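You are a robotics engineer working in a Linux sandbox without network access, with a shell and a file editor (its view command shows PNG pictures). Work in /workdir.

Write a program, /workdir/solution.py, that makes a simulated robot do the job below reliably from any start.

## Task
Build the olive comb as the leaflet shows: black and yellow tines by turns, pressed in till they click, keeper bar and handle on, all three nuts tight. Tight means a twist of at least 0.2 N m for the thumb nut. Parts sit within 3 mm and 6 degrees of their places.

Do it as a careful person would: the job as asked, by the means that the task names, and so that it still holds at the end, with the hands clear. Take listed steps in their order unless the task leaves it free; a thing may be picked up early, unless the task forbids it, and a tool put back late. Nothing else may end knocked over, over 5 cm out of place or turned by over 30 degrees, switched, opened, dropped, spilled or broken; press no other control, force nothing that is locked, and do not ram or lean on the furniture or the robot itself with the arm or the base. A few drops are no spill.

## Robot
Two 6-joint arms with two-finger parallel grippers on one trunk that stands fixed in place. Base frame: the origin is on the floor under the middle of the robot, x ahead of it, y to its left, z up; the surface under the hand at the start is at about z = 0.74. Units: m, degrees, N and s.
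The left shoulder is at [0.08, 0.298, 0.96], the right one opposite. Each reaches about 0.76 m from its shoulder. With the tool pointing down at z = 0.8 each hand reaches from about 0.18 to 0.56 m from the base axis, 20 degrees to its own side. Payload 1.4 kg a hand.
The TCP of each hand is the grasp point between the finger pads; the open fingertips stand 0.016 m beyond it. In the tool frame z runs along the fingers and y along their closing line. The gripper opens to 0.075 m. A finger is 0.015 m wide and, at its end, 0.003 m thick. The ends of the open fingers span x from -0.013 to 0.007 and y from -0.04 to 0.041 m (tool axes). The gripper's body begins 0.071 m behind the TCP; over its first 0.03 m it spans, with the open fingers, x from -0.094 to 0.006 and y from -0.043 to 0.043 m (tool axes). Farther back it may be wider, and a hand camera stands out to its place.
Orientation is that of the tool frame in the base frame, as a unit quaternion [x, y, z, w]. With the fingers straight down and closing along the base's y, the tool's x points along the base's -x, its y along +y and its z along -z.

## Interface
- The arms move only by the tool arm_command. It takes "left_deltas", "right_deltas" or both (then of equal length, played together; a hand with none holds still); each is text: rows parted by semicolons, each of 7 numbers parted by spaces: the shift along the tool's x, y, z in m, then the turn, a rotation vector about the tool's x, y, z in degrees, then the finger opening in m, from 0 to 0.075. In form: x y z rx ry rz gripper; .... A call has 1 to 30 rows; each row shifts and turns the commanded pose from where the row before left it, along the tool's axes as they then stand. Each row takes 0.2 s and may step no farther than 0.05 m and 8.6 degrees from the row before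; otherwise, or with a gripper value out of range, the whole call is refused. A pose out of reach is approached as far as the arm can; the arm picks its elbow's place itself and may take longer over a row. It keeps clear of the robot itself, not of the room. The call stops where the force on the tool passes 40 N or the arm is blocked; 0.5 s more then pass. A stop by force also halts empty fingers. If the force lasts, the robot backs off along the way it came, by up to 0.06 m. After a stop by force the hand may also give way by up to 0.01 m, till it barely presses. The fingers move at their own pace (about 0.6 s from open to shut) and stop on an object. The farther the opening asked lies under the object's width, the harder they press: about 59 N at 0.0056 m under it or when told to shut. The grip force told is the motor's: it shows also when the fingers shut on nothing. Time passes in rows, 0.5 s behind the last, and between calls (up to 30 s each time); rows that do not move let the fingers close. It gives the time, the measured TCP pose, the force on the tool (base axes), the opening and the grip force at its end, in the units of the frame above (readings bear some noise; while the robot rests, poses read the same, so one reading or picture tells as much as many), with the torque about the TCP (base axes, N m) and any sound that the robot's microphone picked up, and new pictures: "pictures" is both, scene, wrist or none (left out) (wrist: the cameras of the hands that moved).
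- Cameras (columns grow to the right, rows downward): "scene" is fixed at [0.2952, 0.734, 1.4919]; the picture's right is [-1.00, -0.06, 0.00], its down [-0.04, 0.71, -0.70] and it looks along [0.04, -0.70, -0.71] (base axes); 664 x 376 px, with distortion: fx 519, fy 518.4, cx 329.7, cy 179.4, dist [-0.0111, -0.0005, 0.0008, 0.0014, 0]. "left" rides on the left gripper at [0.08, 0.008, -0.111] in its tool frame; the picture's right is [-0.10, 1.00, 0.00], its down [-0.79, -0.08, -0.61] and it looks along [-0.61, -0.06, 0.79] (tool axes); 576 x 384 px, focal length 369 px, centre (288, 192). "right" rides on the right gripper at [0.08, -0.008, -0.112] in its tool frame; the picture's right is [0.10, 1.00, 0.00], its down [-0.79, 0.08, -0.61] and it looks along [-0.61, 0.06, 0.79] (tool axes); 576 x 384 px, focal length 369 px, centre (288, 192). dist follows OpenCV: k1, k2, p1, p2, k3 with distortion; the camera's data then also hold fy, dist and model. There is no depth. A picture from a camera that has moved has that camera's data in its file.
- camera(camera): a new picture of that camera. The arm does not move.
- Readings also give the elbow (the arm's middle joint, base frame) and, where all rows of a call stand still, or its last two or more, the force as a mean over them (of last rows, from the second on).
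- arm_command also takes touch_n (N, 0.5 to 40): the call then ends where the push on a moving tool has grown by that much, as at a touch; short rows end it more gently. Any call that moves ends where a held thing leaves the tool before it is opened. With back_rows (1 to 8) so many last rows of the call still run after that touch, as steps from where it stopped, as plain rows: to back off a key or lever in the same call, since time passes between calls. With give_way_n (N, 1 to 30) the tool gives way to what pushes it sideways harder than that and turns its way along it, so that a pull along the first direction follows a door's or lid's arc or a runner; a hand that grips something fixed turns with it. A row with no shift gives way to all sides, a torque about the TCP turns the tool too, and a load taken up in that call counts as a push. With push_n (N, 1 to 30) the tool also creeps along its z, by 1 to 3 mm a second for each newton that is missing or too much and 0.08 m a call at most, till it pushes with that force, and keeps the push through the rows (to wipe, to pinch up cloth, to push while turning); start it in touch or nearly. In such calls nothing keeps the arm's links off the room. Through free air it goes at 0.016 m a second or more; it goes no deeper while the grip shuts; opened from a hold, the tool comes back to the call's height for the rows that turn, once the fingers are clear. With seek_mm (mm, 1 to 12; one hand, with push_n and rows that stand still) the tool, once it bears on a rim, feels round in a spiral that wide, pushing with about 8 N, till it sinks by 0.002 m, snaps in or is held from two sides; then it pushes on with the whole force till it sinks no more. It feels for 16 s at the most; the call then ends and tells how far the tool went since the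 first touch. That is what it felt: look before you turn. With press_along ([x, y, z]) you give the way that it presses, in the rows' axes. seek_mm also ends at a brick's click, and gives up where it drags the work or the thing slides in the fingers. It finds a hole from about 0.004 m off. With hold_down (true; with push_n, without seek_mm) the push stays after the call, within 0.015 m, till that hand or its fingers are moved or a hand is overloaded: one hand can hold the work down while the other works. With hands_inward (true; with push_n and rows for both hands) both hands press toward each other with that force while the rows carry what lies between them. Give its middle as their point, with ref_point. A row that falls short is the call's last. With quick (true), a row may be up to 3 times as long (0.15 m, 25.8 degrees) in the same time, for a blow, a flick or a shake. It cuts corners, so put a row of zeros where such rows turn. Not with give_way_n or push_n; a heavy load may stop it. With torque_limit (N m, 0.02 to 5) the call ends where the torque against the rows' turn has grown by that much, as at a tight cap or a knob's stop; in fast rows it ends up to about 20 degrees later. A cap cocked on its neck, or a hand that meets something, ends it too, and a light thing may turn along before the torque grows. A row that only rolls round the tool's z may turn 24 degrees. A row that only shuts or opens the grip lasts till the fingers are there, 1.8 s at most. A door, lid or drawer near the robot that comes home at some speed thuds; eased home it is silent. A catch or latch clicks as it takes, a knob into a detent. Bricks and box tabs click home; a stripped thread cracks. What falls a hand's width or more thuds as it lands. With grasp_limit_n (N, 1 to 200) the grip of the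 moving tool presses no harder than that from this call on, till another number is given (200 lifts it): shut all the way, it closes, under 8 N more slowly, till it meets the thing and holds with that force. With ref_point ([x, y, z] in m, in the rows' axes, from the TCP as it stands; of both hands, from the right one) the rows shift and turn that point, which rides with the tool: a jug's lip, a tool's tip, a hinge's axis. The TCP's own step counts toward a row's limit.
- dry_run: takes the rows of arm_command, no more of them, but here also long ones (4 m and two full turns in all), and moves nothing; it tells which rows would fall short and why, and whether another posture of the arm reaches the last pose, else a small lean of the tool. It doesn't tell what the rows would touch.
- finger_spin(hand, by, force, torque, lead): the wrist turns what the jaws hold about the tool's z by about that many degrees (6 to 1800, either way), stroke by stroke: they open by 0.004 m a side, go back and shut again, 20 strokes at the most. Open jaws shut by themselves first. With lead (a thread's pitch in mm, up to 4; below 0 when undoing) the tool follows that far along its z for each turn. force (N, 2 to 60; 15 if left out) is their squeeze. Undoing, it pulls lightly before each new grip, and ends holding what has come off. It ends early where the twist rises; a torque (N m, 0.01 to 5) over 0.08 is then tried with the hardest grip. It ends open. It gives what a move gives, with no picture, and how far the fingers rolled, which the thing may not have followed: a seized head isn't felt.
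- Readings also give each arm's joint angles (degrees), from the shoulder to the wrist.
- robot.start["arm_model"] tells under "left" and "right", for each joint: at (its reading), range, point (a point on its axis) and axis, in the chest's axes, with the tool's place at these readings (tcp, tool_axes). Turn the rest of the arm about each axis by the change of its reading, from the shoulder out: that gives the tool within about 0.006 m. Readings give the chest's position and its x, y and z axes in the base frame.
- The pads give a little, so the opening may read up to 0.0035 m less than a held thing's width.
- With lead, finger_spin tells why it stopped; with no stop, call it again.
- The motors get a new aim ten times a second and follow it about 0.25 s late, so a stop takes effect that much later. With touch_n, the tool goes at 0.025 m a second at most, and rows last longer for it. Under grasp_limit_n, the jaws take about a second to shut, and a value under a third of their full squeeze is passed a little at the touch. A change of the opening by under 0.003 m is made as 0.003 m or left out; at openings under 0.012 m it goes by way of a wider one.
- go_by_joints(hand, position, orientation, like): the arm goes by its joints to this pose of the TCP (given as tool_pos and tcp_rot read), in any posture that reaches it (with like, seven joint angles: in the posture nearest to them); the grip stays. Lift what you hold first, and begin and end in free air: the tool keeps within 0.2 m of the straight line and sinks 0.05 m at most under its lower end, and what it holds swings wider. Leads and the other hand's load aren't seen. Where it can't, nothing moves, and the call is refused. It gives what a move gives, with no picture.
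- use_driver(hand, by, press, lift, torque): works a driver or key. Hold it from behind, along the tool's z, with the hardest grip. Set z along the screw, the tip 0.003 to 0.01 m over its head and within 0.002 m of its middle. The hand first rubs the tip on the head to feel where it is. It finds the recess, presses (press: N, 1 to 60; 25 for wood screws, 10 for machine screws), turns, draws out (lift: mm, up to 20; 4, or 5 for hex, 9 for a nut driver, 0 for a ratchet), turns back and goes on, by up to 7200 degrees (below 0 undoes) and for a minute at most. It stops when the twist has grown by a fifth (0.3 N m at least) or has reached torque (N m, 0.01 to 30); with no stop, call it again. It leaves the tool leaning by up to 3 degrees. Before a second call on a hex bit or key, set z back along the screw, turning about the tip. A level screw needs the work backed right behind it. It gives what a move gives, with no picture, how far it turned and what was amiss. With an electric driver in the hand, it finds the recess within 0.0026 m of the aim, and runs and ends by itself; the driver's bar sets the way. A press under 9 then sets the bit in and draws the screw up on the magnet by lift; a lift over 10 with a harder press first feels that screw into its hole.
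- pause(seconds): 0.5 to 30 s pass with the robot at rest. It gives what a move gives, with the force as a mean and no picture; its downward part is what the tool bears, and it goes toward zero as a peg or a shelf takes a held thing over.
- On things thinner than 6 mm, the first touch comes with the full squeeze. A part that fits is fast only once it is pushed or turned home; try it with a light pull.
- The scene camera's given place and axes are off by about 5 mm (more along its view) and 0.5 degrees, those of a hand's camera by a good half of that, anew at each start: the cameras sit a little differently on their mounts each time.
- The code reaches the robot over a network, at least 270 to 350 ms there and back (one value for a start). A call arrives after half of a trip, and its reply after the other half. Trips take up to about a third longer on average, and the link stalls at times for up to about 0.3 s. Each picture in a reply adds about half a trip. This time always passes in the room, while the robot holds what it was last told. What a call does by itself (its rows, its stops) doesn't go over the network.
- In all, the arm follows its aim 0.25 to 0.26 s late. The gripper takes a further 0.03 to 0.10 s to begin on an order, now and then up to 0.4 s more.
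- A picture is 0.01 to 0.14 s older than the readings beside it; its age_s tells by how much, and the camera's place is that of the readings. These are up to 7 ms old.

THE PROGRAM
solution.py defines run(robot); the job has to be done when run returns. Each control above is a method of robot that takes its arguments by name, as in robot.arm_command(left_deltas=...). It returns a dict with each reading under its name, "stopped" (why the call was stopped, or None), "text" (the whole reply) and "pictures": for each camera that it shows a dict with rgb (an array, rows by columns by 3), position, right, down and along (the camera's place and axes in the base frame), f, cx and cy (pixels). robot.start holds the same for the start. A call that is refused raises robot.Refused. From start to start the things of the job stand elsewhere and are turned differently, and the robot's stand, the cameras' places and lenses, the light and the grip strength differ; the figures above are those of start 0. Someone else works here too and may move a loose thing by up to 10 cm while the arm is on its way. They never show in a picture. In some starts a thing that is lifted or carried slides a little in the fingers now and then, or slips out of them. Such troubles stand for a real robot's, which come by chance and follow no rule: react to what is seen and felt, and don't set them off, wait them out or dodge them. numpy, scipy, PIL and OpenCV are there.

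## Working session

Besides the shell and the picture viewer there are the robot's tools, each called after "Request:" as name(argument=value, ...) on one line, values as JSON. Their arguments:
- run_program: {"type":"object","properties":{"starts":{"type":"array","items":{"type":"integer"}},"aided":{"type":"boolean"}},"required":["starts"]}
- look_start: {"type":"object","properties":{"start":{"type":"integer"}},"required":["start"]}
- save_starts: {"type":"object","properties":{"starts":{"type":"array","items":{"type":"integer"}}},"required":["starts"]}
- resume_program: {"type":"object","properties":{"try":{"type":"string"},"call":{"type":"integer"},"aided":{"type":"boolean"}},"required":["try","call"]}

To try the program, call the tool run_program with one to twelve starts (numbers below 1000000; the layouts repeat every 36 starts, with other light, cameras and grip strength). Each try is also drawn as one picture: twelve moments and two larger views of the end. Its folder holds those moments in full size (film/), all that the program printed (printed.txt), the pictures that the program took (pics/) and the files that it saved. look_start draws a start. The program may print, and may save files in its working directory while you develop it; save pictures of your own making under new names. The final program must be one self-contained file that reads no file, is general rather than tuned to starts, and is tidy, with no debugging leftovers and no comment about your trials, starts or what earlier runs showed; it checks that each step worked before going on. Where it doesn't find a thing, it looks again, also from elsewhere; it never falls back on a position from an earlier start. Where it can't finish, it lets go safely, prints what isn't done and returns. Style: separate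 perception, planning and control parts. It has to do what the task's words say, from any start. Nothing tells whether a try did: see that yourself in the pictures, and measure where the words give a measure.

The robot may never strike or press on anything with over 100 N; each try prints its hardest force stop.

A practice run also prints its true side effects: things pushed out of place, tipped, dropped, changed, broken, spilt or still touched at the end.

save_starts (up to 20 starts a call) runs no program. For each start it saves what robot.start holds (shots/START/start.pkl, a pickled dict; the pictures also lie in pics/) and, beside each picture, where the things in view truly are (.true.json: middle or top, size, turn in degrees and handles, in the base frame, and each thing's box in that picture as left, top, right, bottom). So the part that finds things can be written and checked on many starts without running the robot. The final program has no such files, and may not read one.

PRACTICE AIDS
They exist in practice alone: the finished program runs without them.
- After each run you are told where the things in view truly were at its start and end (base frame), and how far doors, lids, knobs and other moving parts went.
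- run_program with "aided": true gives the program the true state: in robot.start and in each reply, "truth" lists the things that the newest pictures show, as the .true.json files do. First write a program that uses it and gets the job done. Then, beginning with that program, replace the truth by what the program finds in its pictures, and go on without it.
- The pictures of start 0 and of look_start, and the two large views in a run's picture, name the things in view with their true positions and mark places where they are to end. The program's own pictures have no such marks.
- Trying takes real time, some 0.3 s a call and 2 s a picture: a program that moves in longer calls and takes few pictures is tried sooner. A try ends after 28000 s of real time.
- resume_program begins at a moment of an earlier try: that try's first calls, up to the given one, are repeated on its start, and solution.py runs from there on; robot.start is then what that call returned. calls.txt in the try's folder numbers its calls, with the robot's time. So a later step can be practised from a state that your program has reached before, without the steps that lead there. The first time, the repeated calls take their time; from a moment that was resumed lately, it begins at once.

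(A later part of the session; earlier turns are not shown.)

```bash
cd /workdir && cat src/d_planning.py && cat dev/t_plan.py dev/fake2.py dev/x4.py dev/rec.py
```

```text
# =============================================================================================
# Planning: reach, room and paths
# =============================================================================================

OPEN = 75 * MM
TRAVEL_Z = TABLE_Z + 130 * MM   # only the leaflet stands higher
LIFT = 20 * MM                  # a way between things begins and ends straight up by this much


def bearing(side, point):
    """The heading from an arm's base to a point."""
    return np.arctan2(point[1] - ARM_BASE[side][1, 3], point[0] - ARM_BASE[side][0, 3])


def nearer_side(point):
    return min(SIDES, key=lambda side: length(point[:2] - ARM_BASE[side][:2, 3]))


def effort(world, side, tools, reserve=3 * MM):
    """How awkward tool poses are for an arm; infinite at its limits or near the robot's body."""
    joints, spare = world.joints_for(side, tools)
    camera = apply(tools, CAMERA_MOUNT[side][None, :3, 3])[..., 0, :]
    possible = ((spare > reserve) & ((joints > JOINT_LOW) & (joints < JOINT_HIGH)).all(-1)
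                & ((camera[..., 0] > 0.19) | (camera[..., 2] > 0.95))
                & (length(camera[..., :2] - ARM_BASE[side][:2, 3]) > 0.11))
    cost = (3 * ramp(spare, 30 * MM, 0)**2 + 0.3 * (joints[..., 4] / (30 * DEG))**2
            + 0.2 * (joints[..., 5] / (60 * DEG))**2)
    return np.where(possible, cost, np.inf)


def in_reach(world, side, tools, reserve):
    return np.isfinite(effort(world, side, tools, reserve))


def obstacles(world, without=()):
    """Points on all the things but these."""
    return np.vstack([apply(world.pose(name), SHAPES[name].cloud) for name in world.things()
                      if name not in without] + [np.zeros((1, 3))])


def room(shape, frame, points, enough=15 * MM):
    """How far a shape at this pose keeps from these points, up to what is enough."""
    local = apply(inverse(frame), points)
    near = (local > shape.corners.min(0) - enough) & (local < shape.corners.max(0) + enough)
    return shape.distance(local[near.all(1)]).min(initial=enough)


def is_clear(world, side, tools, margin=12 * MM):
    """Whether a hand and its load keep away from all other things at all these tool poses."""
    bodies = [(world.shape(name), world.relative(name, side)) for name in world.family(side)]
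    points = obstacles(world, world.family(side))
    return all(room(shape, tool @ place, points, margin) >= margin
               for tool in tools for shape, place in bodies)


def raised(world, side, tool, height):
    """The tool pose lifted till hand and load are above a height, and drawn in till in reach."""
    bulk = np.vstack([apply(world.relative(name, side), world.shape(name).corners)
                      for name in world.family(side)])
    tool = shift(z=max(0, height - apply(tool, bulk)[:, 2].min())) @ tool
    inward = unit(ARM_BASE[side][:2, 3] - tool[:2, 3])
    tools = np.array([shift(*(inward * drawn * MM)) @ tool
                      for drawn in sorted(range(-120, 121, 3), key=abs)])
    return tools[in_reach(world, side, tools, 2 * MM).argmax()]


def straight_path(world, side, start, goal):
    """The joint readings along a straight way, without those at its start."""
    way = max(length(goal[:3, 3] - start[:3, 3]),
              0.15 * length(rotation_vector(inverse(start) @ goal)))
    shares = np.linspace(0, 1, int(way / (4 * MM)) + 2)[1:]
    return world.joints_for(side, between(start, goal, shares))[0]


def travel_path(world, side, goal, least):
    """The joint readings along three legs: up, across at the lowest clear height, and down."""
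    def climb(tool, height):
        top = raised(world, side, tool, height)[2, 3] - tool[2, 3]
        top = max(top, 0 if is_clear(world, side, [tool]) else LIFT)
        return [raised(world, side, shift(z=z) @ tool, 0) for z in np.linspace(0, top, 8)]

    for height in [*np.arange(least, TRAVEL_Z, 20 * MM), TRAVEL_Z, TRAVEL_Z + 60 * MM]:
        up, down = climb(world.pose(side), height), climb(goal, height)[::-1]
        ends = world.joints_for(side, np.array([up[-1], down[0]]))[0]
        count = int(abs(ends[1] - ends[0]).max() / (3 * DEG)) + 3
        across = [raised(world, side, world.arm_frames(side, joints)[-1], height)
                  for joints in np.linspace(*ends, count)]
        if is_clear(world, side, across):
            break
    return [world.joints_for(side, np.array(leg))[0] for leg in (up[1:], across, [*down[:-1], goal])]


def paced(path, stride):
    """Postures along a path, at most a stride of the tool apart, easing in and out."""
    tools = np.array([link_frames(joints)[-1] for joints in path])
    steps = inverse(tools[:-1]) @ tools[1:]
    passed = np.r_[0, np.cumsum(np.maximum(length(steps[:, :3, 3]),
                                           0.3 * length(rotation_vector(steps))) + 1e-9)]
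    for count in itertools.count(1):
        rank = np.arange(count)
        strides = stride * np.minimum(1, np.minimum(0.3 * (rank + 1), 0.1 * (count - rank)**1.5))
        if strides.sum() >= passed[-1]:
            marks = np.cumsum(strides) * passed[-1] / strides.sum()
            return np.transpose([np.interp(marks, passed, column) for column in path.T])


def viewpoint(world, side, point, distance, roll=0.0):
    """A tool pose from which the hand's camera sees a point past the fingers, or None."""
    for farther, lean in itertools.product((0, 0.05, 0.1, 0.16, 0.24), (0, 12, -12, 24, 36, -24)):
        sight = CAMERA_MOUNT[side] @ shift(*(unit(np.array([0, -0.3, 1])) * (distance + farther)))
        tool = (shift(*point) @ leaning(bearing(side, point) + roll, lean * DEG)
                @ shift(*-sight[:3, 3]))
        if (tool[2, 3] > TRAVEL_Z + 20 * MM and in_reach(world, side, tool, 20 * MM)
                and is_clear(world, side, [tool], 30 * MM)):
            return raised(world, side, tool, TRAVEL_Z)
    return None


def stand_off(world, side, tool, back, aside=0.0):
    """A clear tool pose short of this one, from which the camera sees where the tool will go."""
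    towards_base = np.sign((ARM_BASE[side][:3, 3] - tool[:3, 3]) @ tool[:3, 1])
    for distance in np.arange(back, 0.2, 15 * MM):
        off = raised(world, side, tool @ shift(y=aside * towards_base, z=-distance), 0)
        if is_clear(world, side, [off]):
            break
    return off


def parking(side):
    outward = np.sign(ARM_BASE[side][1, 3])
    return shift(0.2, outward * 0.5, 1.0) @ leaning(outward * 55 * DEG, 0)
import sys,pickle,time,os;sys.path.insert(0,'/workdir');sys.path.insert(0,'/workdir/dev');os.chdir('/workdir')
from sol import *
import sol as S,tab
from mont import mont
np.set_printoptions(precision=2,suppress=True,linewidth=200)
LEAF=pickle.load(open('dev/leaf.pkl','rb'))
def tp(t):
    T=on_table(*t['centre'][:2],t['yaw']*DEG)
    return T@shift(y=.035) if t['name']=='comb head' else T
def mk(i):
    d=pickle.load(open(f'shots/{i}/start.pkl','rb'));w=World(d['pictures']['scene']);T=tab.truth(i)
    for h in SIDES: w.read_arm(h,solve_joints(inverse(ARM_BASE[h])@parking(h))[0],.075)
    g=lambda n:[tp(t) for t in T if t['name']==n]
    w.put('head',g('comb head')[0]);w.put('bar',g('keeper bar')[0]);w.put('handle',g('comb handle')[0]);w.put('leaflet',LEAF[i])
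    L=g('long tine');w.put('rack',on_table(*np.mean([t[:2,3] for t in L],0),yaw_of(L[0]))@shift(y=-.024))
    for c in (BLACK,YELLOW):
        for n,s in zip([n for n in TINES if TINES[n]==c],RACK_SLOTS[c]): w.put(n,s,parent='rack')
    N=g('thumb nut');rng=np.random.default_rng(i)
    for n,p in zip(NUTS,N): w.put(n,p)
    for n in NUTS[len(N):]:
        while True:
            p=shift(*rng.uniform(-.08,.02,1),*rng.uniform(-.12,.1,1))@N[0]
            if gaps(w,w.things(),p,footprint(n))>.03: w.put(n,p);break
    P=obstacles(w)[:-1,:2];w.table=(P.min(0),P.max(0))
    return w
def draw(ws,lab):
    a=np.full((300,400,3),255,np.uint8);px=lambda p:np.c_[200-(p[:,1]+.05)*330,300-(p[:,0]-.02)*330].astype(np.int32)
    cv2.rectangle(a,*map(tuple,px(np.array(ws[0].table))),(200,200,200),1)
    for k,w in enumerate(ws):
        for n in w.things():
            col={'head':(0,100,255),'bar':(120,120,120),'handle':(30,80,140),'rack':(100,200,220),'leaflet':(255,200,200)}.get(n,(0,160,0) if n in NUTS else (0,0,0))
            for s in SHAPES[n].solids:
                h=cv2.convexHull(px(apply(w.pose(n),s.corners)))
                cv2.fillConvexPoly(a,h,col) if k==1 else cv2.polylines(a,[h],True,col if k==0 else (255,0,255) if n=='head' else col)
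    for h in SIDES: cv2.circle(a,tuple(px(ARM_BASE[h][None,:3,3])[0]),4,(0,0,0),-1)
    cv2.putText(a,str(lab),(3,22),0,.7,(0,0,255),2);return a
if __name__=='__main__':
  ims=[]
  for i in eval(sys.argv[1]):
    w=mk(i);t0=time.time();steps=leaflet_steps(w);ws=[w.fork()];s=f'{i:2d}'
    try:
      for k,st in enumerate(steps):
        ok=lambda:plan_grip(w,st.name,w.pose('head')@st.seat,st.rise) and (st.name not in NUTS or plan_stroke(w,st.name,w.pose('head')@st.seat))
        if k==0 or not ok():
            for n,p in plan_arrangement(w,steps[k:]):
                g=plan_grip(w,n,p);w.put(n,p);s+=' [%s %s%d %.2f,%.2f,%d]'%(n,'LR'[g[0]],g[1],p[0,3],p[1,3],yaw_of(p)/DEG)
            ws.append(w.fork())
        g=plan_grip(w,st.name,w.pose('head')@st.seat,st.rise)
        lean=lambda T:round(np.arccos(-T[2,2])/DEG)
        if k in(0,4,5,10) or k>10: s+=' %s%s%d'%(st.name[0],'LR'[g[0]],lean(GRIPS[st.name].tools[g[1],0]))
        if st.name in NUTS:
            h,T=plan_stroke(w,st.name,w.pose('head')@st.seat);s+='/%s%d:%d'%(h[0],lean(T[0]),15*len(T)-15)
        w.put(st.name,st.seat,parent='head')
    except Trouble as e: s+=' FAIL '+str(e)
    print(s,'%.0fs'%(time.time()-t0),flush=True);ims.append(draw(ws,i))
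  mont(ims,sys.argv[2] if len(sys.argv)>2 else 'v/a.png',5,.9)
# kinematic dry test with perception stubbed out
import sys,pickle,numpy as np,os,time
sys.path.insert(0,'/workdir');sys.path.insert(0,'/workdir/dev')
import t_plan
import solution as S
from scipy.spatial.transform import Rotation as R
i=int(sys.argv[1]);w0=t_plan.mk(i);os.chdir('/tmp')
class F:
    class Refused(Exception): pass
    def __init__(s,i):
        s.start=pickle.load(open(f'/workdir/shots/{i}/start.pkl','rb'));s.r=dict(s.start);s.T={h:S.pose(R.from_quat(s.r[h+'_tcp_rot']).as_matrix(),s.r[h+'_tool_pos']) for h in S.SIDES};s.n=0
    def arm_command(s,**k):
        s.r['stopped']=None;s.r['text']='snap'
        for h in S.SIDES:
            if h+'_deltas' in k:
                rows=np.array([[float(x) for x in r.split()] for r in k[h+'_deltas'].split(';')]);m=3 if k.get('quick') else 1
                assert np.linalg.norm(rows[:,:3],axis=1).max()<.05*m and np.linalg.norm(rows[:,3:6],axis=1).max()<8.6*m and len(rows)<=30
                for r in rows: s.T[h]=s.T[h]@S.nudge(np.r_[r[:3],r[3:6]*S.DEG])
                q=S.solve_joints(S.inverse(S.ARM_BASE[h])@s.T[h])[0];g=rows[-1,6]
                if g>0: s.r[h+'_finger_gap']=g;s.g=g
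                else: s.r[h+'_finger_gap']=s.g-.016
                s.r.update({h+'_tool_pos':s.T[h][:3,3],h+'_tcp_rot':R.from_matrix(s.T[h][:3,:3]).as_quat(),h+'_joint angles':np.insert(q/S.DEG*S.READING_SIGNS[h]+S.READING_ZEROS,2,0)})
                s.r['time']+=.2*len(rows)+.9
        if 'torque_limit' in k:
            s.n+=1
            if s.n%20==0: s.r['stopped']='torque'
        return {**s.r,'pictures':{}}
    def camera(s,camera): s.r['time']+=.5;return {'text':'','pictures':{camera:s.start['pictures'][camera]}}
def survey(self):
    for n in w0.things(): self.world.put(n,w0.place[n],parent=w0.parent[n])
    self.world.table=w0.table
S.Lookout.survey=survey;S.track=lambda *a:True
S.run(F(i))
_sd = Hands.set_down
def _sd2(self, place):
    if self.load == 'head':
        self.arms.glide(self.side, raised(self.world, self.side, shift(z=0.03) @ self.world.pose(self.side), 0)); self.arms.view(self.side); say('CARRIED', truth('head'))
    return _sd(self, place)
Hands.set_down = _sd2
def main(job, rec, label):
    w, a = job.world, job.arms
    if not label:
        job.lookout.survey(); job.steps = leaflet_steps(w); rec.snap('surveyed')
    try:
        while job.steps:
            rec.snap(job.steps[0].name)
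            job.persist(job.steps[0]); job.steps.pop(0)
        print('done')
    except Trouble as t: print('GAVE UP', t); say('GAVE UP', t)
    job.withdraw()

# ---------------- dev only
import pickle, time as _time, traceback, base64, zlib
np.set_printoptions(precision=2, suppress=True, linewidth=200)
_OUT = []
import sys as _sys, types as _types
_m = _sys.modules['solx'] = _types.ModuleType('solx')
for _c in (Lead, Step): _c.__module__ = 'solx'; setattr(_m, _c.__name__, _c)
_REC = None
def say(*a):
    _OUT.append('[%d %.0f] ' % (len(_REC.log) - 1, _REC.t) + ' '.join(('%.2f' % x) if isinstance(x, float) else str(x) for x in a))
class Rec:
    def __init__(s, robot):
        global _REC
        _REC = s
        s.robot = robot; s.start = robot.start; s.Refused = robot.Refused; s.log = [('start', {}, robot.start)]; s.t = robot.start.get('time', 0); s.snaps = {}; s.job = None; s.t0 = _time.time()
    def __getattr__(s, name):
        def f(**kw):
            r = getattr(s.robot, name)(**kw)
            k = dict(r); s.t = r.get('time', s.t)
            if r.get('pictures'):
                k['pictures'] = {c: {**p, 'rgb': None} for c, p in r['pictures'].items()}
                if s.job: k['world'] = zlib.compress(pickle.dumps(s.job.world.__dict__), 1)
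            if s.job: k['aim_before'] = dict(s.job.arms.aim)
            k['real'] = _time.time() - s.t0
            s.log.append((name, kw, k))
            extra = [l for l in r['text'].split('\n') if not l.startswith(('time', 'left', 'right', 'chest', 'stops so', 'stopped'))]
            if name != 'camera' and (extra or r.get('stopped')): say('  TEXT', r.get('stopped') or '', '|'.join(extra)[:300])
            return r
        return f
    def snap(s, label):
        j = s.job
        s.snaps[label] = (len(s.log) - 1 + SNAP_BASE * (s.start['time'] > 0), zlib.compress(pickle.dumps((j.world.__dict__, {k: v for k, v in j.arms.__dict__.items() if k not in ('robot', 'world', 'reply')}, {k: v for k, v in j.__dict__.items() if k not in ('arms', 'world', 'lookout', 'hands')}, {k: v for k, v in j.hands.__dict__.items() if k not in ('arms', 'world', 'lookout')})), 1))
        say('SNAP', label)
    def save(s):
        say('real time', _time.time() - s.t0, 'cpu', _time.process_time(), 'pictures', sum(len(r.get('pictures') or ()) for _, _, r in s.log))
        pickle.dump(s.log, open('log.pkl', 'wb')); pickle.dump(s.snaps, open('snaps.pkl', 'wb')); open('out.txt', 'w').write('\n'.join(_OUT) + '\n')
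_fitted = fitted
_M = []
def fitted(*a, **k):
    t, m = _fitted(*a, **k); _M.append('%d/%d' % (m.shown, m.expected)); return t, m
def _seeing(f):
    def g(world, view, name, *a, **k):
        before = world.place[name]; _M.clear()
        tool = world.pose(view.camera)
        ok = f(world, view, name, *a, **k); d = inverse(before) @ world.place[name]
        say('  ' + f.__name__, view.camera, name, ok, *_M, (d[:3, 3] / MM).round(1), (rotation_vector(d) / DEG).round(1), 'arm', ((world.pose(view.camera) - tool)[:3, 3] / MM).round(1))
        return ok
    return g
track, recognise = _seeing(track), _seeing(recognise)
def _moving(f):
    def g(self, side, goal, *a, **k):
        r = f(self, side, goal, *a, **k)
        say('   ', f.__name__, side[0], (goal[:3, 3] / MM).round(), 'lean %d' % round(np.arccos(-goal[2, 2]) / DEG), 'miss', (self.miss(side, goal) / MM).round(1), 'bias', (self.lead[side].terms[:, 0] / DEG).round(1), self.lead[side].terms[:, 1].round(1), 'F', self.reply[side + '_contact_force'], 'gap %.1f' % (self.world.gap[side] / MM))
        return r
    return g
Arms.travel, Arms.glide = _moving(Arms.travel), _moving(Arms.glide)
def _short(x):
    if isinstance(x, np.ndarray): return '(%.3f %.3f %d)' % (x[0, 3], x[1, 3], yaw_of(x) / DEG) if x.shape == (4, 4) else str(x.round(3)) if x.size < 7 else 'arr%d' % len(x)
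    if isinstance(x, Step): return x.name
    if isinstance(x, View): return 'v'
    if isinstance(x, (tuple, list)): return '(' + ' '.join(map(_short, x)) + ')'
    return '%.4f' % x if isinstance(x, float) else str(x)[:30]
def _traced(f):
    def g(self, *a, **k):
        say('>', f.__name__, *map(_short, a))
        r = f(self, *a, **k)
        if r is not None: say('<', f.__name__, _short(r))
        return r
    return g
for _c, _names in ((Hands, 'take insert set_down let_go move put_back draw_near'), (NutRunner, 'wring'), (Lookout, 'find_again find sits'), (Arms, 'press twist')):
    for _n in _names.split():
        if hasattr(_c, _n): setattr(_c, _n, _traced(getattr(_c, _n)))
_hos = height_over_seat
def height_over_seat(world, view, name, seat):
    _M.clear(); h = _hos(world, view, name, seat); say('  HEIGHT', name, h and float(h / MM), *_M, truth(name[:3], world.pose(name)[:3, 3])); return h
_pa = plan_arrangement
def plan_arrangement(world, steps):
    t = _time.process_time(); m = _pa(world, steps); say('  PLAN', _short(m), 'cpu', _time.process_time() - t); return m
_do = Job.do
def _do2(self, step):
    try: return _do(self, step)
    except Trouble as t:
        say('TROUBLE', t, [f.name for f in traceback.extract_tb(t.__traceback__) if f.name != 'g'][2:]); _REC.snap('trouble%d' % (len(_REC.log) - 1)); raise
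Job.do = _do2
def truth(name, near=None):
    for _, _, r in _REC.log[::-1]:
        if r.get('pictures'):
            ts = [t for t in r.get('truth') or [] if name in t['name']]
            if near is not None: ts = sorted(ts, key=lambda t: length(np.array(t['centre']) - near))[:1]
            return [(t['centre'], t['yaw'], t['tilt']) for t in ts]
def run(robot):
    rec = Rec(robot)
    try:
        resumed = robot.start.get('time', 1) > 0
        if resumed:
            first = robot.start if 'left_tool_pos' in robot.start else robot.pause(seconds=0.5)
            rec.start = {**first, 'pictures': {'scene': dict(right=[1, 0, 0], down=[0, 1, 0], along=[0, 0, 1], position=[0, 0, 0])}}
        job = rec.job = Job(rec)
        if SNAP and resumed:
            w, a, j, h = pickle.loads(zlib.decompress(base64.b64decode(SNAP)))
            job.world.__dict__.update(w); job.arms.__dict__.update(a); job.__dict__.update(j); job.hands.__dict__.update(h)
        main(job, rec, SNAP_LABEL if resumed else None)
    except Exception:
        say(traceback.format_exc()); print(_OUT[-1][-200:])
    finally:
        rec.save()
```

```bash
cd /workdir && cat src/c_perception.py
```

```text
# =============================================================================================
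# Perception: pictures
# =============================================================================================

def ramp(values, low, high):
    return np.clip((values - low) / (high - low), 0, 1)


def sample(image, pixels):
    """The image at a two-dimensional array of pixel places."""
    pixels = pixels.astype(np.float32)
    return cv2.remap(image, pixels[..., 0], pixels[..., 1], cv2.INTER_LINEAR,
                     borderMode=cv2.BORDER_REPLICATE)


class View:
    """One picture, with a map for each look and a mask of what the camera's own hand hides."""

    def __init__(self, camera, picture):
        self.camera = camera
        self.focal = np.array([picture["f"], picture.get("fy", picture["f"])])
        self.centre = np.array([picture["cx"], picture["cy"]]) - 0.5
        rgb = np.asarray(picture["rgb"], np.float32)
        if picture.get("dist") is not None:
            lens = np.c_[np.diag([*self.focal, 1])[:, :2], [*self.centre, 1]]
            rgb = cv2.undistort(rgb, lens, np.asarray(picture["dist"], float))
        self.rgb = cv2.GaussianBlur(rgb, (0, 0), 0.6)
        self.hidden = np.zeros(rgb.shape[:2], np.uint8)
        self.eye = self.colour = self.maps = None

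    def pixels(self, points):
        """Where points, given in the camera's frame, show."""
        return points[..., :2] / np.maximum(points[..., 2:], 1e-3) * self.focal + self.centre

    def lookup(self, image, pixels, outside=0):
        """The image at the nearest pixels, and `outside` near and beyond its rim."""
        size = np.array(image.shape[1::-1])
        inside = ((pixels > 2) & (pixels < size - 3)).all(-1)
        index = np.clip(pixels + 0.5, 0, size - 1).astype(int)
        return np.where(inside, image[index[..., 1], index[..., 0]], outside)

    def shows(self, pixels):
        return self.lookup(self.hidden, pixels, 1) == 0

    def hide_fingers(self, mount, gap):
        outline = np.vstack([[0.006, 0.033, -0.075], FINGER_OUTLINE, [-0.075, 0.002, -0.065]])
        mask = np.zeros_like(self.hidden)
        for s in (1, -1):
            finger = apply(inverse(mount), (outline + [0, gap / 2, 0]) * [1, s, 1])
            cv2.fillPoly(mask, [self.pixels(finger).round().astype(np.int32)], 1)
        mask[int(0.78 * len(mask)):] = 1
        self.hidden = cv2.dilate(mask, np.ones((7, 7), np.uint8))

    def classify(self, eye):
        """Balance the colours on the table's top, and work out the map of each look."""
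        self.eye = eye
        spots = np.array(grid(np.arange(0.3, 0.75, 0.01), np.arange(-0.55, 0.45, 0.01), [TABLE_Z]))
        pixels = self.pixels(apply(inverse(eye), spots))
        pixels = pixels[self.shows(pixels)].astype(int)
        seen = self.rgb[pixels[:, 1], pixels[:, 0]]
        if len(seen) < 100:
            seen = self.rgb[::6, ::6].reshape(-1, 3)
        pale = (seen.max(1) > 85) & (seen.max(1) < 248) & (seen.min(1) > 0.5 * seen.max(1))
        self.colour = self.rgb / np.maximum(np.median(seen[pale] if pale.any() else seen, 0), 1)
        red, green, blue = cv2.split(self.colour)
        total, top = red + green + blue + 0.15, self.colour.max(2)
        redness, yellowness = (red - green) / total, (green - blue) / total
        self.maps = {
            ORANGE: ramp(redness, 0.08, 0.28),
            GREEN: ramp(-redness, 0.03, 0.17),
            YELLOW: ramp(yellowness, 0.14, 0.3) * ramp(redness, 0.2, 0.12),
            BLACK: ramp(top, 0.75, 0.3),
            METAL: ramp(-yellowness, 0.01, 0.04) * ramp(top, 0.6, 0.85),
            WOOD: ramp(redness + yellowness, 0.02, 0.12) * ramp(redness, 0.22, 0.14),
            REDDISH: ramp(redness, 0.03, 0.11),
            BRIGHT: ramp(blue, 0, 2),
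            DARK: ramp(top, 1.5, 0),
            CREASE: total / 3,
        }

    def find_edges(self, pixels, normals, looks, reach):
        """How far along its normal each expected edge shows, and whether it does at all."""
        steps = np.arange(-reach.max() - 2, reach.max() + 2.01, 0.5)
        lines = pixels[:, None] + normals[:, None] * steps[:, None]
        profile = np.zeros(lines.shape[:2])
        for look in np.unique(looks):
            profile[looks == look] = sample(self.maps[look], lines[looks == look])
        fall = -7 * gaussian_filter1d(profile, 2, axis=1, order=1, mode="nearest")
        fall[looks == CREASE] = abs(fall[looks == CREASE])
        fall *= ((fall >= np.roll(fall, 1, 1)) & (fall > np.roll(fall, -1, 1))
                 & (abs(steps) <= reach[:, None]) & self.shows(lines))
        best = (fall / (1 + (steps / reach[:, None])**2)).argmax(1)
        found = fall[np.arange(len(best)), best] > 0.15

        fine = np.arange(-2.5, 2.51, 0.25)
        places = steps[best][:, None] + fine
        colours = sample(self.colour, pixels[:, None] + normals[:, None] * places[..., None])
        contrast = colours[:, -3:].mean(1) - colours[:, :3].mean(1)
        slope = np.clip(np.diff((colours * contrast[:, None]).sum(2), axis=1), 0, None)**2 + 1e-12
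        return (slope * (places[:, 1:] - 0.125)).sum(1) / slope.sum(1), found

    def colour_score(self, probes, poses):
        """How well the colours agree with a thing's probes, for each of its possible poses."""
        in_camera = (inverse(self.eye) @ poses).astype(np.float32)
        score = np.zeros(len(poses))
        for points, look, weight in probes:
            pixels = self.pixels(apply(in_camera, points.astype(np.float32)))
            doubt = 0.3 if weight > 0 else 0.1
            image = np.where(self.hidden, doubt, self.maps[look])
            score += weight * self.lookup(image, pixels, doubt).mean(1)
        return score / sum(weight for _, _, weight in probes if weight > 0)


def fit_mount(side, shots):
    """The camera's pose on its hand, from the outline of the fingers in (view, gap) pairs."""
    counts = [14, 8, 3, 5, 14]
    piece = np.repeat(np.arange(len(counts)), counts)
    share = np.concatenate([(np.arange(n) + 1.5) / (n + 2) for n in counts])[:, None]
    greys = [view.rgb.mean(2) for view, _ in shots]

    def outline(error, view, gap):
        to_camera = inverse(CAMERA_MOUNT[side] @ nudge(error))
        pixels, normals = [], []
        for s in (1, -1):
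            corners = view.pixels(apply(to_camera, (FINGER_OUTLINE + [0, gap / 2, 0]) * [1, s, 1]))
            along = np.diff(corners, axis=0)[piece]
            pixels.append(corners[piece] + share * along)
            normals.append(s * unit(along[:, ::-1] * [-1, 1]))
        return np.vstack(pixels), np.vstack(normals)

    def contrast(error):
        total = 0.0
        for (view, gap), grey in zip(shots, greys):
            pixels, normals = outline(error, view, gap)
            inside, outside = sample(grey, np.array([pixels - 3 * normals, pixels + 3 * normals]))
            total += np.clip(outside - inside, -50, 50).sum()
        return total

    across = np.arange(-7, 7.1, 1.0)
    error = max((np.r_[np.array(offset) * MM, 0, 0, 0]
                 for offset in grid(across, across, range(-9, 10, 3))), key=contrast)
    prior = np.diag(1 / np.array([4 * MM] * 3 + [0.25 * DEG] * 3)**2)
    for reach in (6, 5, 4, 3, 3, 3):
        steps = np.arange(-reach, reach + 0.01, 0.25)
        stiffness, pull = prior.copy(), -prior @ error
        for (view, gap), grey in zip(shots, greys):
            pixels, normals = outline(error, view, gap)
            rise = np.diff(sample(grey, pixels[:, None] + normals[:, None] * steps[:, None]))
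            crest = np.clip(rise - rise.max(1, keepdims=True) / 2, 0, None) + 1e-9
            miss = crest @ (steps[1:] - 0.125) / crest.sum(1)
            weight = (rise.max(1) > 3) / (1 + (4 * miss / reach)**2)**2
            slopes = np.array([((outline(error + step, view, gap)[0] - pixels) * normals).sum(1)
                               for step in np.eye(6) * 1e-5]) / 1e-5
            stiffness += (slopes * weight) @ slopes.T
            pull += (slopes * weight) @ miss
        error = error + np.linalg.solve(stiffness, pull)
    return CAMERA_MOUNT[side] @ nudge(error)


# =============================================================================================
# Perception: what is where
# =============================================================================================

def spread(across, up, tilt, yaw):
    """Standard deviations of a pose, given in millimetres and degrees."""
    return np.array([across * MM, across * MM, up * MM, tilt * DEG, tilt * DEG, yaw * DEG])


# What an arm's readings may be off by: its base, its joints' zeros, its sag, its tool, a rest that
# holds only near the present posture, and the play in its first joint.
BASE, ZEROS, SAG, TOOL, LOCAL, PLAY = (slice(a, b) for a, b
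                                       in itertools.pairwise((0, 6, 12, 14, 20, 26, 27)))
ARM_SPREAD = np.r_[spread(12, 6, 1, 0.3), np.array([0.5, 1, 1, 3.5, 2.5, 3, 0.1, 0.1]) * DEG,
                   spread(1.5, 1.5, 0.3, 0.3), spread(0.7, 0.7, 0.15, 0.15), 0.09 * DEG]
BACKLASH = 0.08 * DEG


@dataclass
class Edges:
    """Expected edge points, each in the frame of the thing that owns it."""
    owners: np.ndarray
    points: np.ndarray
    outward: np.ndarray
    looks: np.ndarray
    slack: np.ndarray           # pixels by which the true edge may differ from its drawing


@dataclass
class Match:
    """How many of a thing's edge points were in view, and how many of them showed."""
    expected: int = 0
    shown: int = 0

    def __add__(self, other):
        return Match(self.expected + other.expected, self.shown + other.shown)

    @property
    def share(self):
        return self.shown / max(self.expected, 1)


class World:
    """A Kalman filter over the poses of the things and the errors of arms and cameras.

    A thing's pose counts from its parent: a hand, another thing, or None for the room.
    """

    def __init__(self, scene_picture):
        self.parent, self.place, self.block = {}, {}, {}
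        self.errors = {side: np.zeros(len(ARM_SPREAD)) for side in SIDES}
        self.mount = dict(CAMERA_MOUNT)
        self.joints, self.gap = {}, {}
        self.table = None       # two corners of the part of the table that things were seen on
        size = 0
        for name in (*SIDES, "scene", *SHAPES):
            self.block[name] = size + np.arange(len(ARM_SPREAD) if name in SIDES else 6)
            size += len(self.block[name])
        self.covariance = np.zeros((size, size))
        for side in SIDES:
            self.loosen(side, ARM_SPREAD)
        axes = [scene_picture[key] for key in ("right", "down", "along")]
        self.put("scene", from_axes(axes, scene_picture["position"]), spread(5, 10, 0.5, 0.5))

    def fork(self):
        """A copy to try things on."""
        return copy.deepcopy(self)

    def adopt(self, other):
        self.__dict__.update(other.fork().__dict__)

    # ---- things

    def things(self):
        return [name for name in SHAPES if name in self.place]

    def loose_parts(self):
        """The parts that lie about, and have still to go onto the head."""
        return [name for name in self.things()
                if self.parent[name] is None and name not in ("head", "rack", "leaflet")]

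    def family(self, name):
        """The thing, or hand, and all that rides on it."""
        riders = [other for other in self.things() if self.parent[other] == name]
        return [name] + [member for rider in riders for member in self.family(rider)]

    def put(self, name, place, deviations=np.zeros(6), parent=None):
        self.parent[name], self.place[name] = parent, place
        self.covariance[self.block[name]] = self.covariance[:, self.block[name]] = 0
        self.loosen(name, deviations)

    def loosen(self, name, deviations):
        block = self.block[name]
        self.covariance[block, block] += deviations**2

    def loosen_about(self, name, frame, deviations):
        """Allow for shifts along, and turns about, the axes of a frame in the room."""
        slopes = np.linalg.solve(frame_twists(self.pose(name)), frame_twists(frame)) * deviations
        self.covariance[np.ix_(self.block[name], self.block[name])] += slopes @ slopes.T

    def jostle(self, name, deviations):
        """Allow for shifts and turns of a thing on the table."""
        self.loosen_about(name, shift(*self.pose(name)[:3, 3]),
                          deviations * [1, 1, 1, 1, 1, name not in NUTS])

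    def clasp(self, name, side, hold, deviations):
        """Let a thing ride in a hand, whose pads centre it and square it to their faces."""
        off = self.relative(name, side) @ hold
        in_hand = shift(off[0, 3], 0, off[2, 3]) @ turn(y=rotation_vector(off)[1]) @ inverse(hold)
        self.put(name, in_hand, parent=side)
        self.loosen_about(name, self.pose(side), deviations)

    def held(self, side):
        """The thing in a hand, or None."""
        return next((name for name in self.things() if self.parent[name] == side), None)

    def forget(self, name):
        for member in self.family(name):
            self.place.pop(member, None)
            self.parent.pop(member, None)

    def pose(self, name):
        """The pose of a thing, or of a hand's tool, in the room."""
        if name is None:
            return np.eye(4)
        if name in SIDES:
            return self.arm_frames(name, self.joints[name])[-1]
        return self.pose(self.parent[name]) @ self.place[name]

    def relative(self, name, frame):
        return inverse(self.pose(frame)) @ self.pose(name)

    def shape(self, name):
        return hand_shape(round(self.gap[name] / MM)) if name in SIDES else SHAPES[name]

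    def eye(self, camera):
        return self.pose(camera) @ self.mount.get(camera, np.eye(4))

    # ---- arms

    def read_arm(self, side, joints, gap):
        """Take an arm's new reading; the farther it has moved, the less its local errors hold."""
        moved = joints - self.joints.get(side, joints)
        self.joints[side], self.gap[side] = joints, gap
        self.fade(side, LOCAL, 0.98 * np.exp(-length(moved) / 0.6), 0)
        self.fade(side, PLAY, np.exp(-abs(moved[0]) / (3 * BACKLASH)),
                  -BACKLASH * np.sign(moved[0]))

    def fade(self, side, part, keep, towards):
        block = self.block[side][part]
        self.errors[side][part] = keep * self.errors[side][part] + (1 - keep) * towards
        self.covariance[block] *= keep
        self.covariance[:, block] *= keep
        self.covariance[block, block] += (1 - keep**2) * ARM_SPREAD[part]**2

    def joint_errors(self, side, joints):
        out = np.zeros_like(joints) + self.errors[side][ZEROS]
        out[..., :1] += self.errors[side][PLAY]
        out[..., 1:3] += self.errors[side][SAG] * sag_loads(joints)
        return out

    def arm_frames(self, side, joints):
        """Where the links and the tool truly are when the joints read like this."""
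        errors = self.errors[side]
        frames = link_frames(joints + self.joint_errors(side, joints))
        frames[-1] = frames[-1] @ nudge(errors[TOOL] + errors[LOCAL])
        return ARM_BASE[side] @ nudge(errors[BASE]) @ frames

    def joints_for(self, side, tools):
        """The readings at which the tool truly has these poses, and the reach left over."""
        errors = self.errors[side]
        joints, spare = solve_joints(inverse(ARM_BASE[side] @ nudge(errors[BASE])) @ tools
                                     @ inverse(nudge(errors[TOOL] + errors[LOCAL])))
        return joints - self.joint_errors(side, joints - errors[ZEROS]), spare

    # ---- filtering

    def twists(self, name):
        """How a thing or hand moves in the room with each entry of the state (6 x n)."""
        if name is None:
            return np.zeros((6, len(self.covariance)))
        if name not in SIDES:
            out = self.twists(self.parent[name])
            out[:, self.block[name]] = frame_twists(self.pose(name))
            return out
        frames = self.arm_frames(name, self.joints[name])
        hinges, tool = joint_twists(frames), frame_twists(frames[-1])
        out = self.twists(None)
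        out[:, self.block[name]] = np.hstack([
            frame_twists(ARM_BASE[name] @ shift(*self.errors[name][:3])), hinges,
            hinges[:, 1:3] * sag_loads(self.joints[name]), tool, tool, hinges[:, :1]])
        return out

    def correct(self, change):
        for side in SIDES:
            self.errors[side] = self.errors[side] + change[self.block[side]]
        for name in self.place:
            self.place[name] = self.place[name] @ nudge(change[self.block[name]])

    def expected_edges(self, view, names):
        """The edge points of these things that nothing hides from the view."""
        eye = self.eye(view.camera)
        spacing = (2.5 if view.camera == "scene" else 4) / view.focal[0]
        parts = []
        for name in names:
            frame, shape = self.pose(name), SHAPES[name]
            points, outward, edges = shape.outline((inverse(frame) @ eye)[:3, 3], spacing)
            parts.append((np.full(len(points), name), points, outward, shape.looks[edges],
                          shape.is_loop[edges], apply(frame, points), outward @ frame[:3, :3].T))
        columns = [np.concatenate(column) for column in zip(*parts)]
        keep = view.shows(view.pixels(apply(inverse(eye), columns[5])))
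        owners, points, outward, looks, is_loop, spots, ways = (c[keep] for c in columns)
        keep = np.ones(len(spots), bool)
        distance = length(spots - eye[:3, 3])
        bodies = [(name, inverse(self.pose(name))) for name in (*self.things(), *SIDES)
                  if name != view.camera]
        for pixels in (0.3, 2.5):
            aside = pixels * distance / view.focal[0]
            beside = spots + ways * aside[:, None]
            for name, to_body in bodies:
                share, look = self.shape(name).cast((to_body @ eye)[:3, 3], apply(to_body, beside))
                allowed = np.where(is_loop & (owners == name), 5 * MM + 2 * aside, MM + aside)
                keep &= (1 - share) * distance < allowed
                dark_on_dark = (looks == BLACK) & (name in SIDES)
                keep &= np.isinf(share) | ~((look == looks) | dark_on_dark)
        slack = np.where(looks == GREEN, NUT_LOBES, 0.15 * MM) * view.focal[0] / distance
        return Edges(owners[keep], points[keep], outward[keep], looks[keep], slack[keep])

    def project(self, view, edges):
        """The edges' pixels and normals, and how the state moves them along these normals."""
        eye = self.eye(view.camera)
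        spots, ways = np.zeros_like(edges.points), np.zeros_like(edges.points)
        groups = [(str(name), edges.owners == name) for name in np.unique(edges.owners)]
        for name, own in groups:
            frame = self.pose(name)
            spots[own] = apply(frame, edges.points[own])
            ways[own] = edges.outward[own] @ frame[:3, :3].T
        seen = apply(inverse(eye), spots)
        normals = unit((ways @ eye[:3, :3])[:, :2])
        pulls = np.c_[normals, -(normals * seen[:, :2]).sum(1) / seen[:, 2]]
        pulls = (pulls * view.focal[0] / seen[:, 2:]) @ eye[:3, :3].T
        wrenches = np.c_[pulls, np.cross(spots, pulls)]
        slopes, of_camera = np.zeros((len(spots), len(self.covariance))), self.twists(view.camera)
        for name, own in groups:
            slopes[own] = wrenches[own] @ (self.twists(name) - of_camera)
        return view.pixels(seen), normals, slopes

    def absorb(self, slopes, misses, weights, so_far):
        """One step of the iterated update. Returns the whole change and the covariance after it."""
        weighted = slopes.T * weights
        after = np.linalg.solve(np.eye(len(so_far)) + self.covariance @ (weighted @ slopes),
                                self.covariance)
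        total = after @ (weighted @ (misses + slopes @ so_far))
        self.correct(total - so_far)
        return total, (after + after.T) / 2

    def fit(self, view, names, like=None):
        """Update the state from the edges of these things. Returns a Match for each of them.

        With `like`, another world, the search for the edges begins where that one has them.
        """
        matches = {name: Match() for name in names}
        change = np.zeros(len(self.covariance))
        edges = (like or self).expected_edges(view, names)
        if len(edges.points) < 8:
            return matches
        if like:
            goal = like.project(view, edges)[0]
            for _ in range(3):
                pixels, normals, slopes = self.project(view, edges)
                change, _ = self.absorb(slopes, ((goal - pixels) * normals).sum(1),
                                        np.full(len(goal), 0.3 / len(goal)), change)
        pixels, normals, slopes = self.project(view, edges)
        doubt = np.sqrt(((slopes @ self.covariance) * slopes).sum(1).clip(0))
        widest = np.clip(3 * doubt, 3, 6 if view.camera == "scene" else 22)
        for stage, share in enumerate((1, 0.7, 0.4, 0.22, 0.1, 0)):
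            if stage == 3:
                edges, old = self.expected_edges(view, names), edges
                if len(edges.points) < 8:
                    return matches
                of_thing = {name: widest[old.owners == name].max(initial=3) for name in names}
                widest = np.array([of_thing[name] for name in edges.owners])
                pixels, normals, slopes = self.project(view, edges)
            reach = 1.8 + 1.5 * edges.slack + (widest - 2) * share
            offsets, found = view.find_edges(pixels, normals, edges.looks, reach)
            found &= (reach < 9) | ~np.isin(edges.looks, (CREASE, DARK))    # these come in rows
            goal = pixels + normals * offsets[:, None]
            for softness in (0.7, 0.4, 0.3):
                misses = ((goal - pixels) * normals).sum(1)
                weights = found / (1 + (misses / (softness * reach))**2)**2 / (0.6 * reach)**2
                change, after = self.absorb(slopes, misses, weights, change)
                pixels, normals, slopes = self.project(view, edges)
        self.covariance = after
        shown = found & (abs(((goal - pixels) * normals).sum(1)) < 1.4 + edges.slack)
        for name in names:
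            own = edges.owners == name
            matches[name] = Match(int(own.sum()), int(shown[own].sum()))
        return matches


# =============================================================================================
# Perception: finding things
# =============================================================================================

WORK_AREA = ((0.15, 0.9), (-0.8, 0.65))
JUST_FOUND = spread(40, 0.1, 0.02, 15)
NUDGED = spread(8, 0, 0, 4)
TOUCHED = spread(1.5, 0, 0, 0.6)
SEATED = spread(0.3, 0.2, 0.3, 0)
GRIPPED = np.array([0.7 * MM, 0.2 * MM, 0.7 * MM, 0.3 * DEG, 0.8 * DEG, 0.3 * DEG])
SLID = np.array([4 * MM, 0, 4 * MM, 0, 8 * DEG, 0])


def probes_of(world, name):
    """The colour probes of a thing and its riders, in the thing's frame."""
    return [(apply(world.relative(member, name), points), look, weight)
            for member in world.family(name) for points, look, weight in SHAPES[member].probes]


def likely_poses(world, view, name, area, count):
    """The poses on the table, within an area, at which the colours speak for the thing."""
    probes = probes_of(world, name)
    (points, look, _), lying = probes[0], LYING[name]
    step = 4 * MM if name in TINES else 8 * MM
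    middle = apply(lying, points).mean(0)
    spots = np.array(grid(np.arange(*area[0], step), np.arange(*area[1], step),
                          [TABLE_Z + middle[2]]))
    widened = cv2.dilate(np.maximum(view.maps[look], 0.45 * view.hidden), np.ones((5, 5)))
    strength = view.lookup(widened, view.pixels(apply(inverse(view.eye), spots)))
    order = np.argsort(-strength)[:2500]
    spots = spots[order[strength[order] > 0.4]]
    if not len(spots):
        return []
    yaw_step = (360 if name in NUTS else 6) * DEG
    about_middle = shift(-middle[0], -middle[1]) @ lying

    def score(places):
        return view.colour_score(probes, on_table(*places.T) @ about_middle)

    places = np.array([(x, y, yaw) for x, y, _ in spots for yaw in np.arange(0, 6.28, yaw_step)])
    scores = score(places)
    steps = np.array(grid(*[np.linspace(-1, 1, 5)] * 3)) * [step, step, yaw_step % (2 * np.pi)]
    found = []
    while len(found) < count and scores.max() > 0.25:
        best = places[scores.argmax()]
        scores[(length(places[:, :2] - best[:2]) < 25 * MM)
               & (abs(wrap(places[:, 2] - best[2])) < 30 * DEG)] = -1
        for scale in (1, 0.4):
            near = score(best + scale * steps)
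            best = best + scale * steps[near >= near.max() - 0.01].mean(0)
        found.append((near.max(), on_table(*best) @ about_middle))
    return sorted(found, key=lambda item: -item[0])


def fitted(world, view, name, rounds):
    """A fork of the world with a thing and its riders fitted to the view, and how they match."""
    trial = None
    for _ in range(rounds):
        like, trial = trial, world.fork()
        match = sum(trial.fit(view, trial.family(name), like).values(), Match())
    return trial, match


def is_sound(name, match):
    return match.share > 0.6 and match.shown >= (10 if name in (*NUTS, *TINES) else 30)


def displacement(name, before, after):
    """How far a thing's corners have moved between two poses, at most."""
    return length(apply(after - before, SHAPES[name].corners)).max()


def track(world, view, name):
    """Bring a thing's pose up to date, also if it was nudged or has slid in the fingers.

    Tells whether it shows about where it should, or None if the view leaves that open.
    """
    trial, match = fitted(world, view, name, 2)
    if match.share < 0.85:
        loose, parent = world.fork(), world.parent[name]
        if parent in SIDES:
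            loose.loosen_about(name, world.pose(parent), SLID)
        else:
            loose.jostle(name, NUDGED)
        other, better = fitted(loose, view, name, 3)
        if better.share > match.share + 0.08:
            trial, match = other, better
    if is_sound(name, match):
        world.adopt(trial)
        return True
    return False if match.expected >= 20 and match.share < 0.3 else None


def height_over_seat(world, view, name, seat):
    """How far above its seat on the head a part shows, or None if it does not show there."""
    loose = world.fork()
    loose.put(name, seat, SEATED + spread(0, 4, 0 if name in NUTS else 1, 0), "head")
    trial, match = fitted(loose, view, name, 3)
    heights = apply(trial.place[name] - seat, SHAPES[name].corners)[:, 2]
    return heights.max() if is_sound(name, match) else None


def candidates(world, views, name, area):
    """Likely poses of a thing on the table, the best first, but for those of the other nuts."""
    taken = [world.pose(nut)[:2, 3] for nut in NUTS
             if name in NUTS and nut != name and nut in world.place]
    found = [item for view in views
             for item in likely_poses(world, view, name, area, 3 + len(taken))]
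    return [place for score, place in sorted(found, key=lambda item: -item[0])
            if score > (0.7 if name in NUTS else 0.5)
            and all(length(place[:2, 3] - spot) > 22 * MM for spot in taken)]


def recognise(world, view, name, near):
    """Search the view for a thing that lies on the table somewhere near a spot."""
    fits = []
    for place in candidates(world, [view], name, [(x - 0.14, x + 0.14) for x in near[:2]]):
        trial = world.fork()
        trial.put(name, place)
        trial.jostle(name, JUST_FOUND)
        trial, match = fitted(trial, view, name, 3)
        if is_sound(name, match):
            fits.append((match.shown / (match.expected + 10) - length(place[:3, 3] - near), trial))
    if fits:
        world.adopt(max(fits, key=lambda item: item[0])[1])
    return bool(fits)


def find_leaflet(world, view):
    """Note the leaflet, which faces the robot from behind the head, to keep clear of it."""
    world.put("leaflet", np.eye(4))
    area = ((world.pose("head")[0, 3], 1.1), WORK_AREA[1])
    places = [place for score, place in likely_poses(world, view, "leaflet", area, 5)
              if score > 0.4 and place[0, 1] > 0.7]
    world.forget("leaflet")
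    if places:
        world.put("leaflet", places[0])
```

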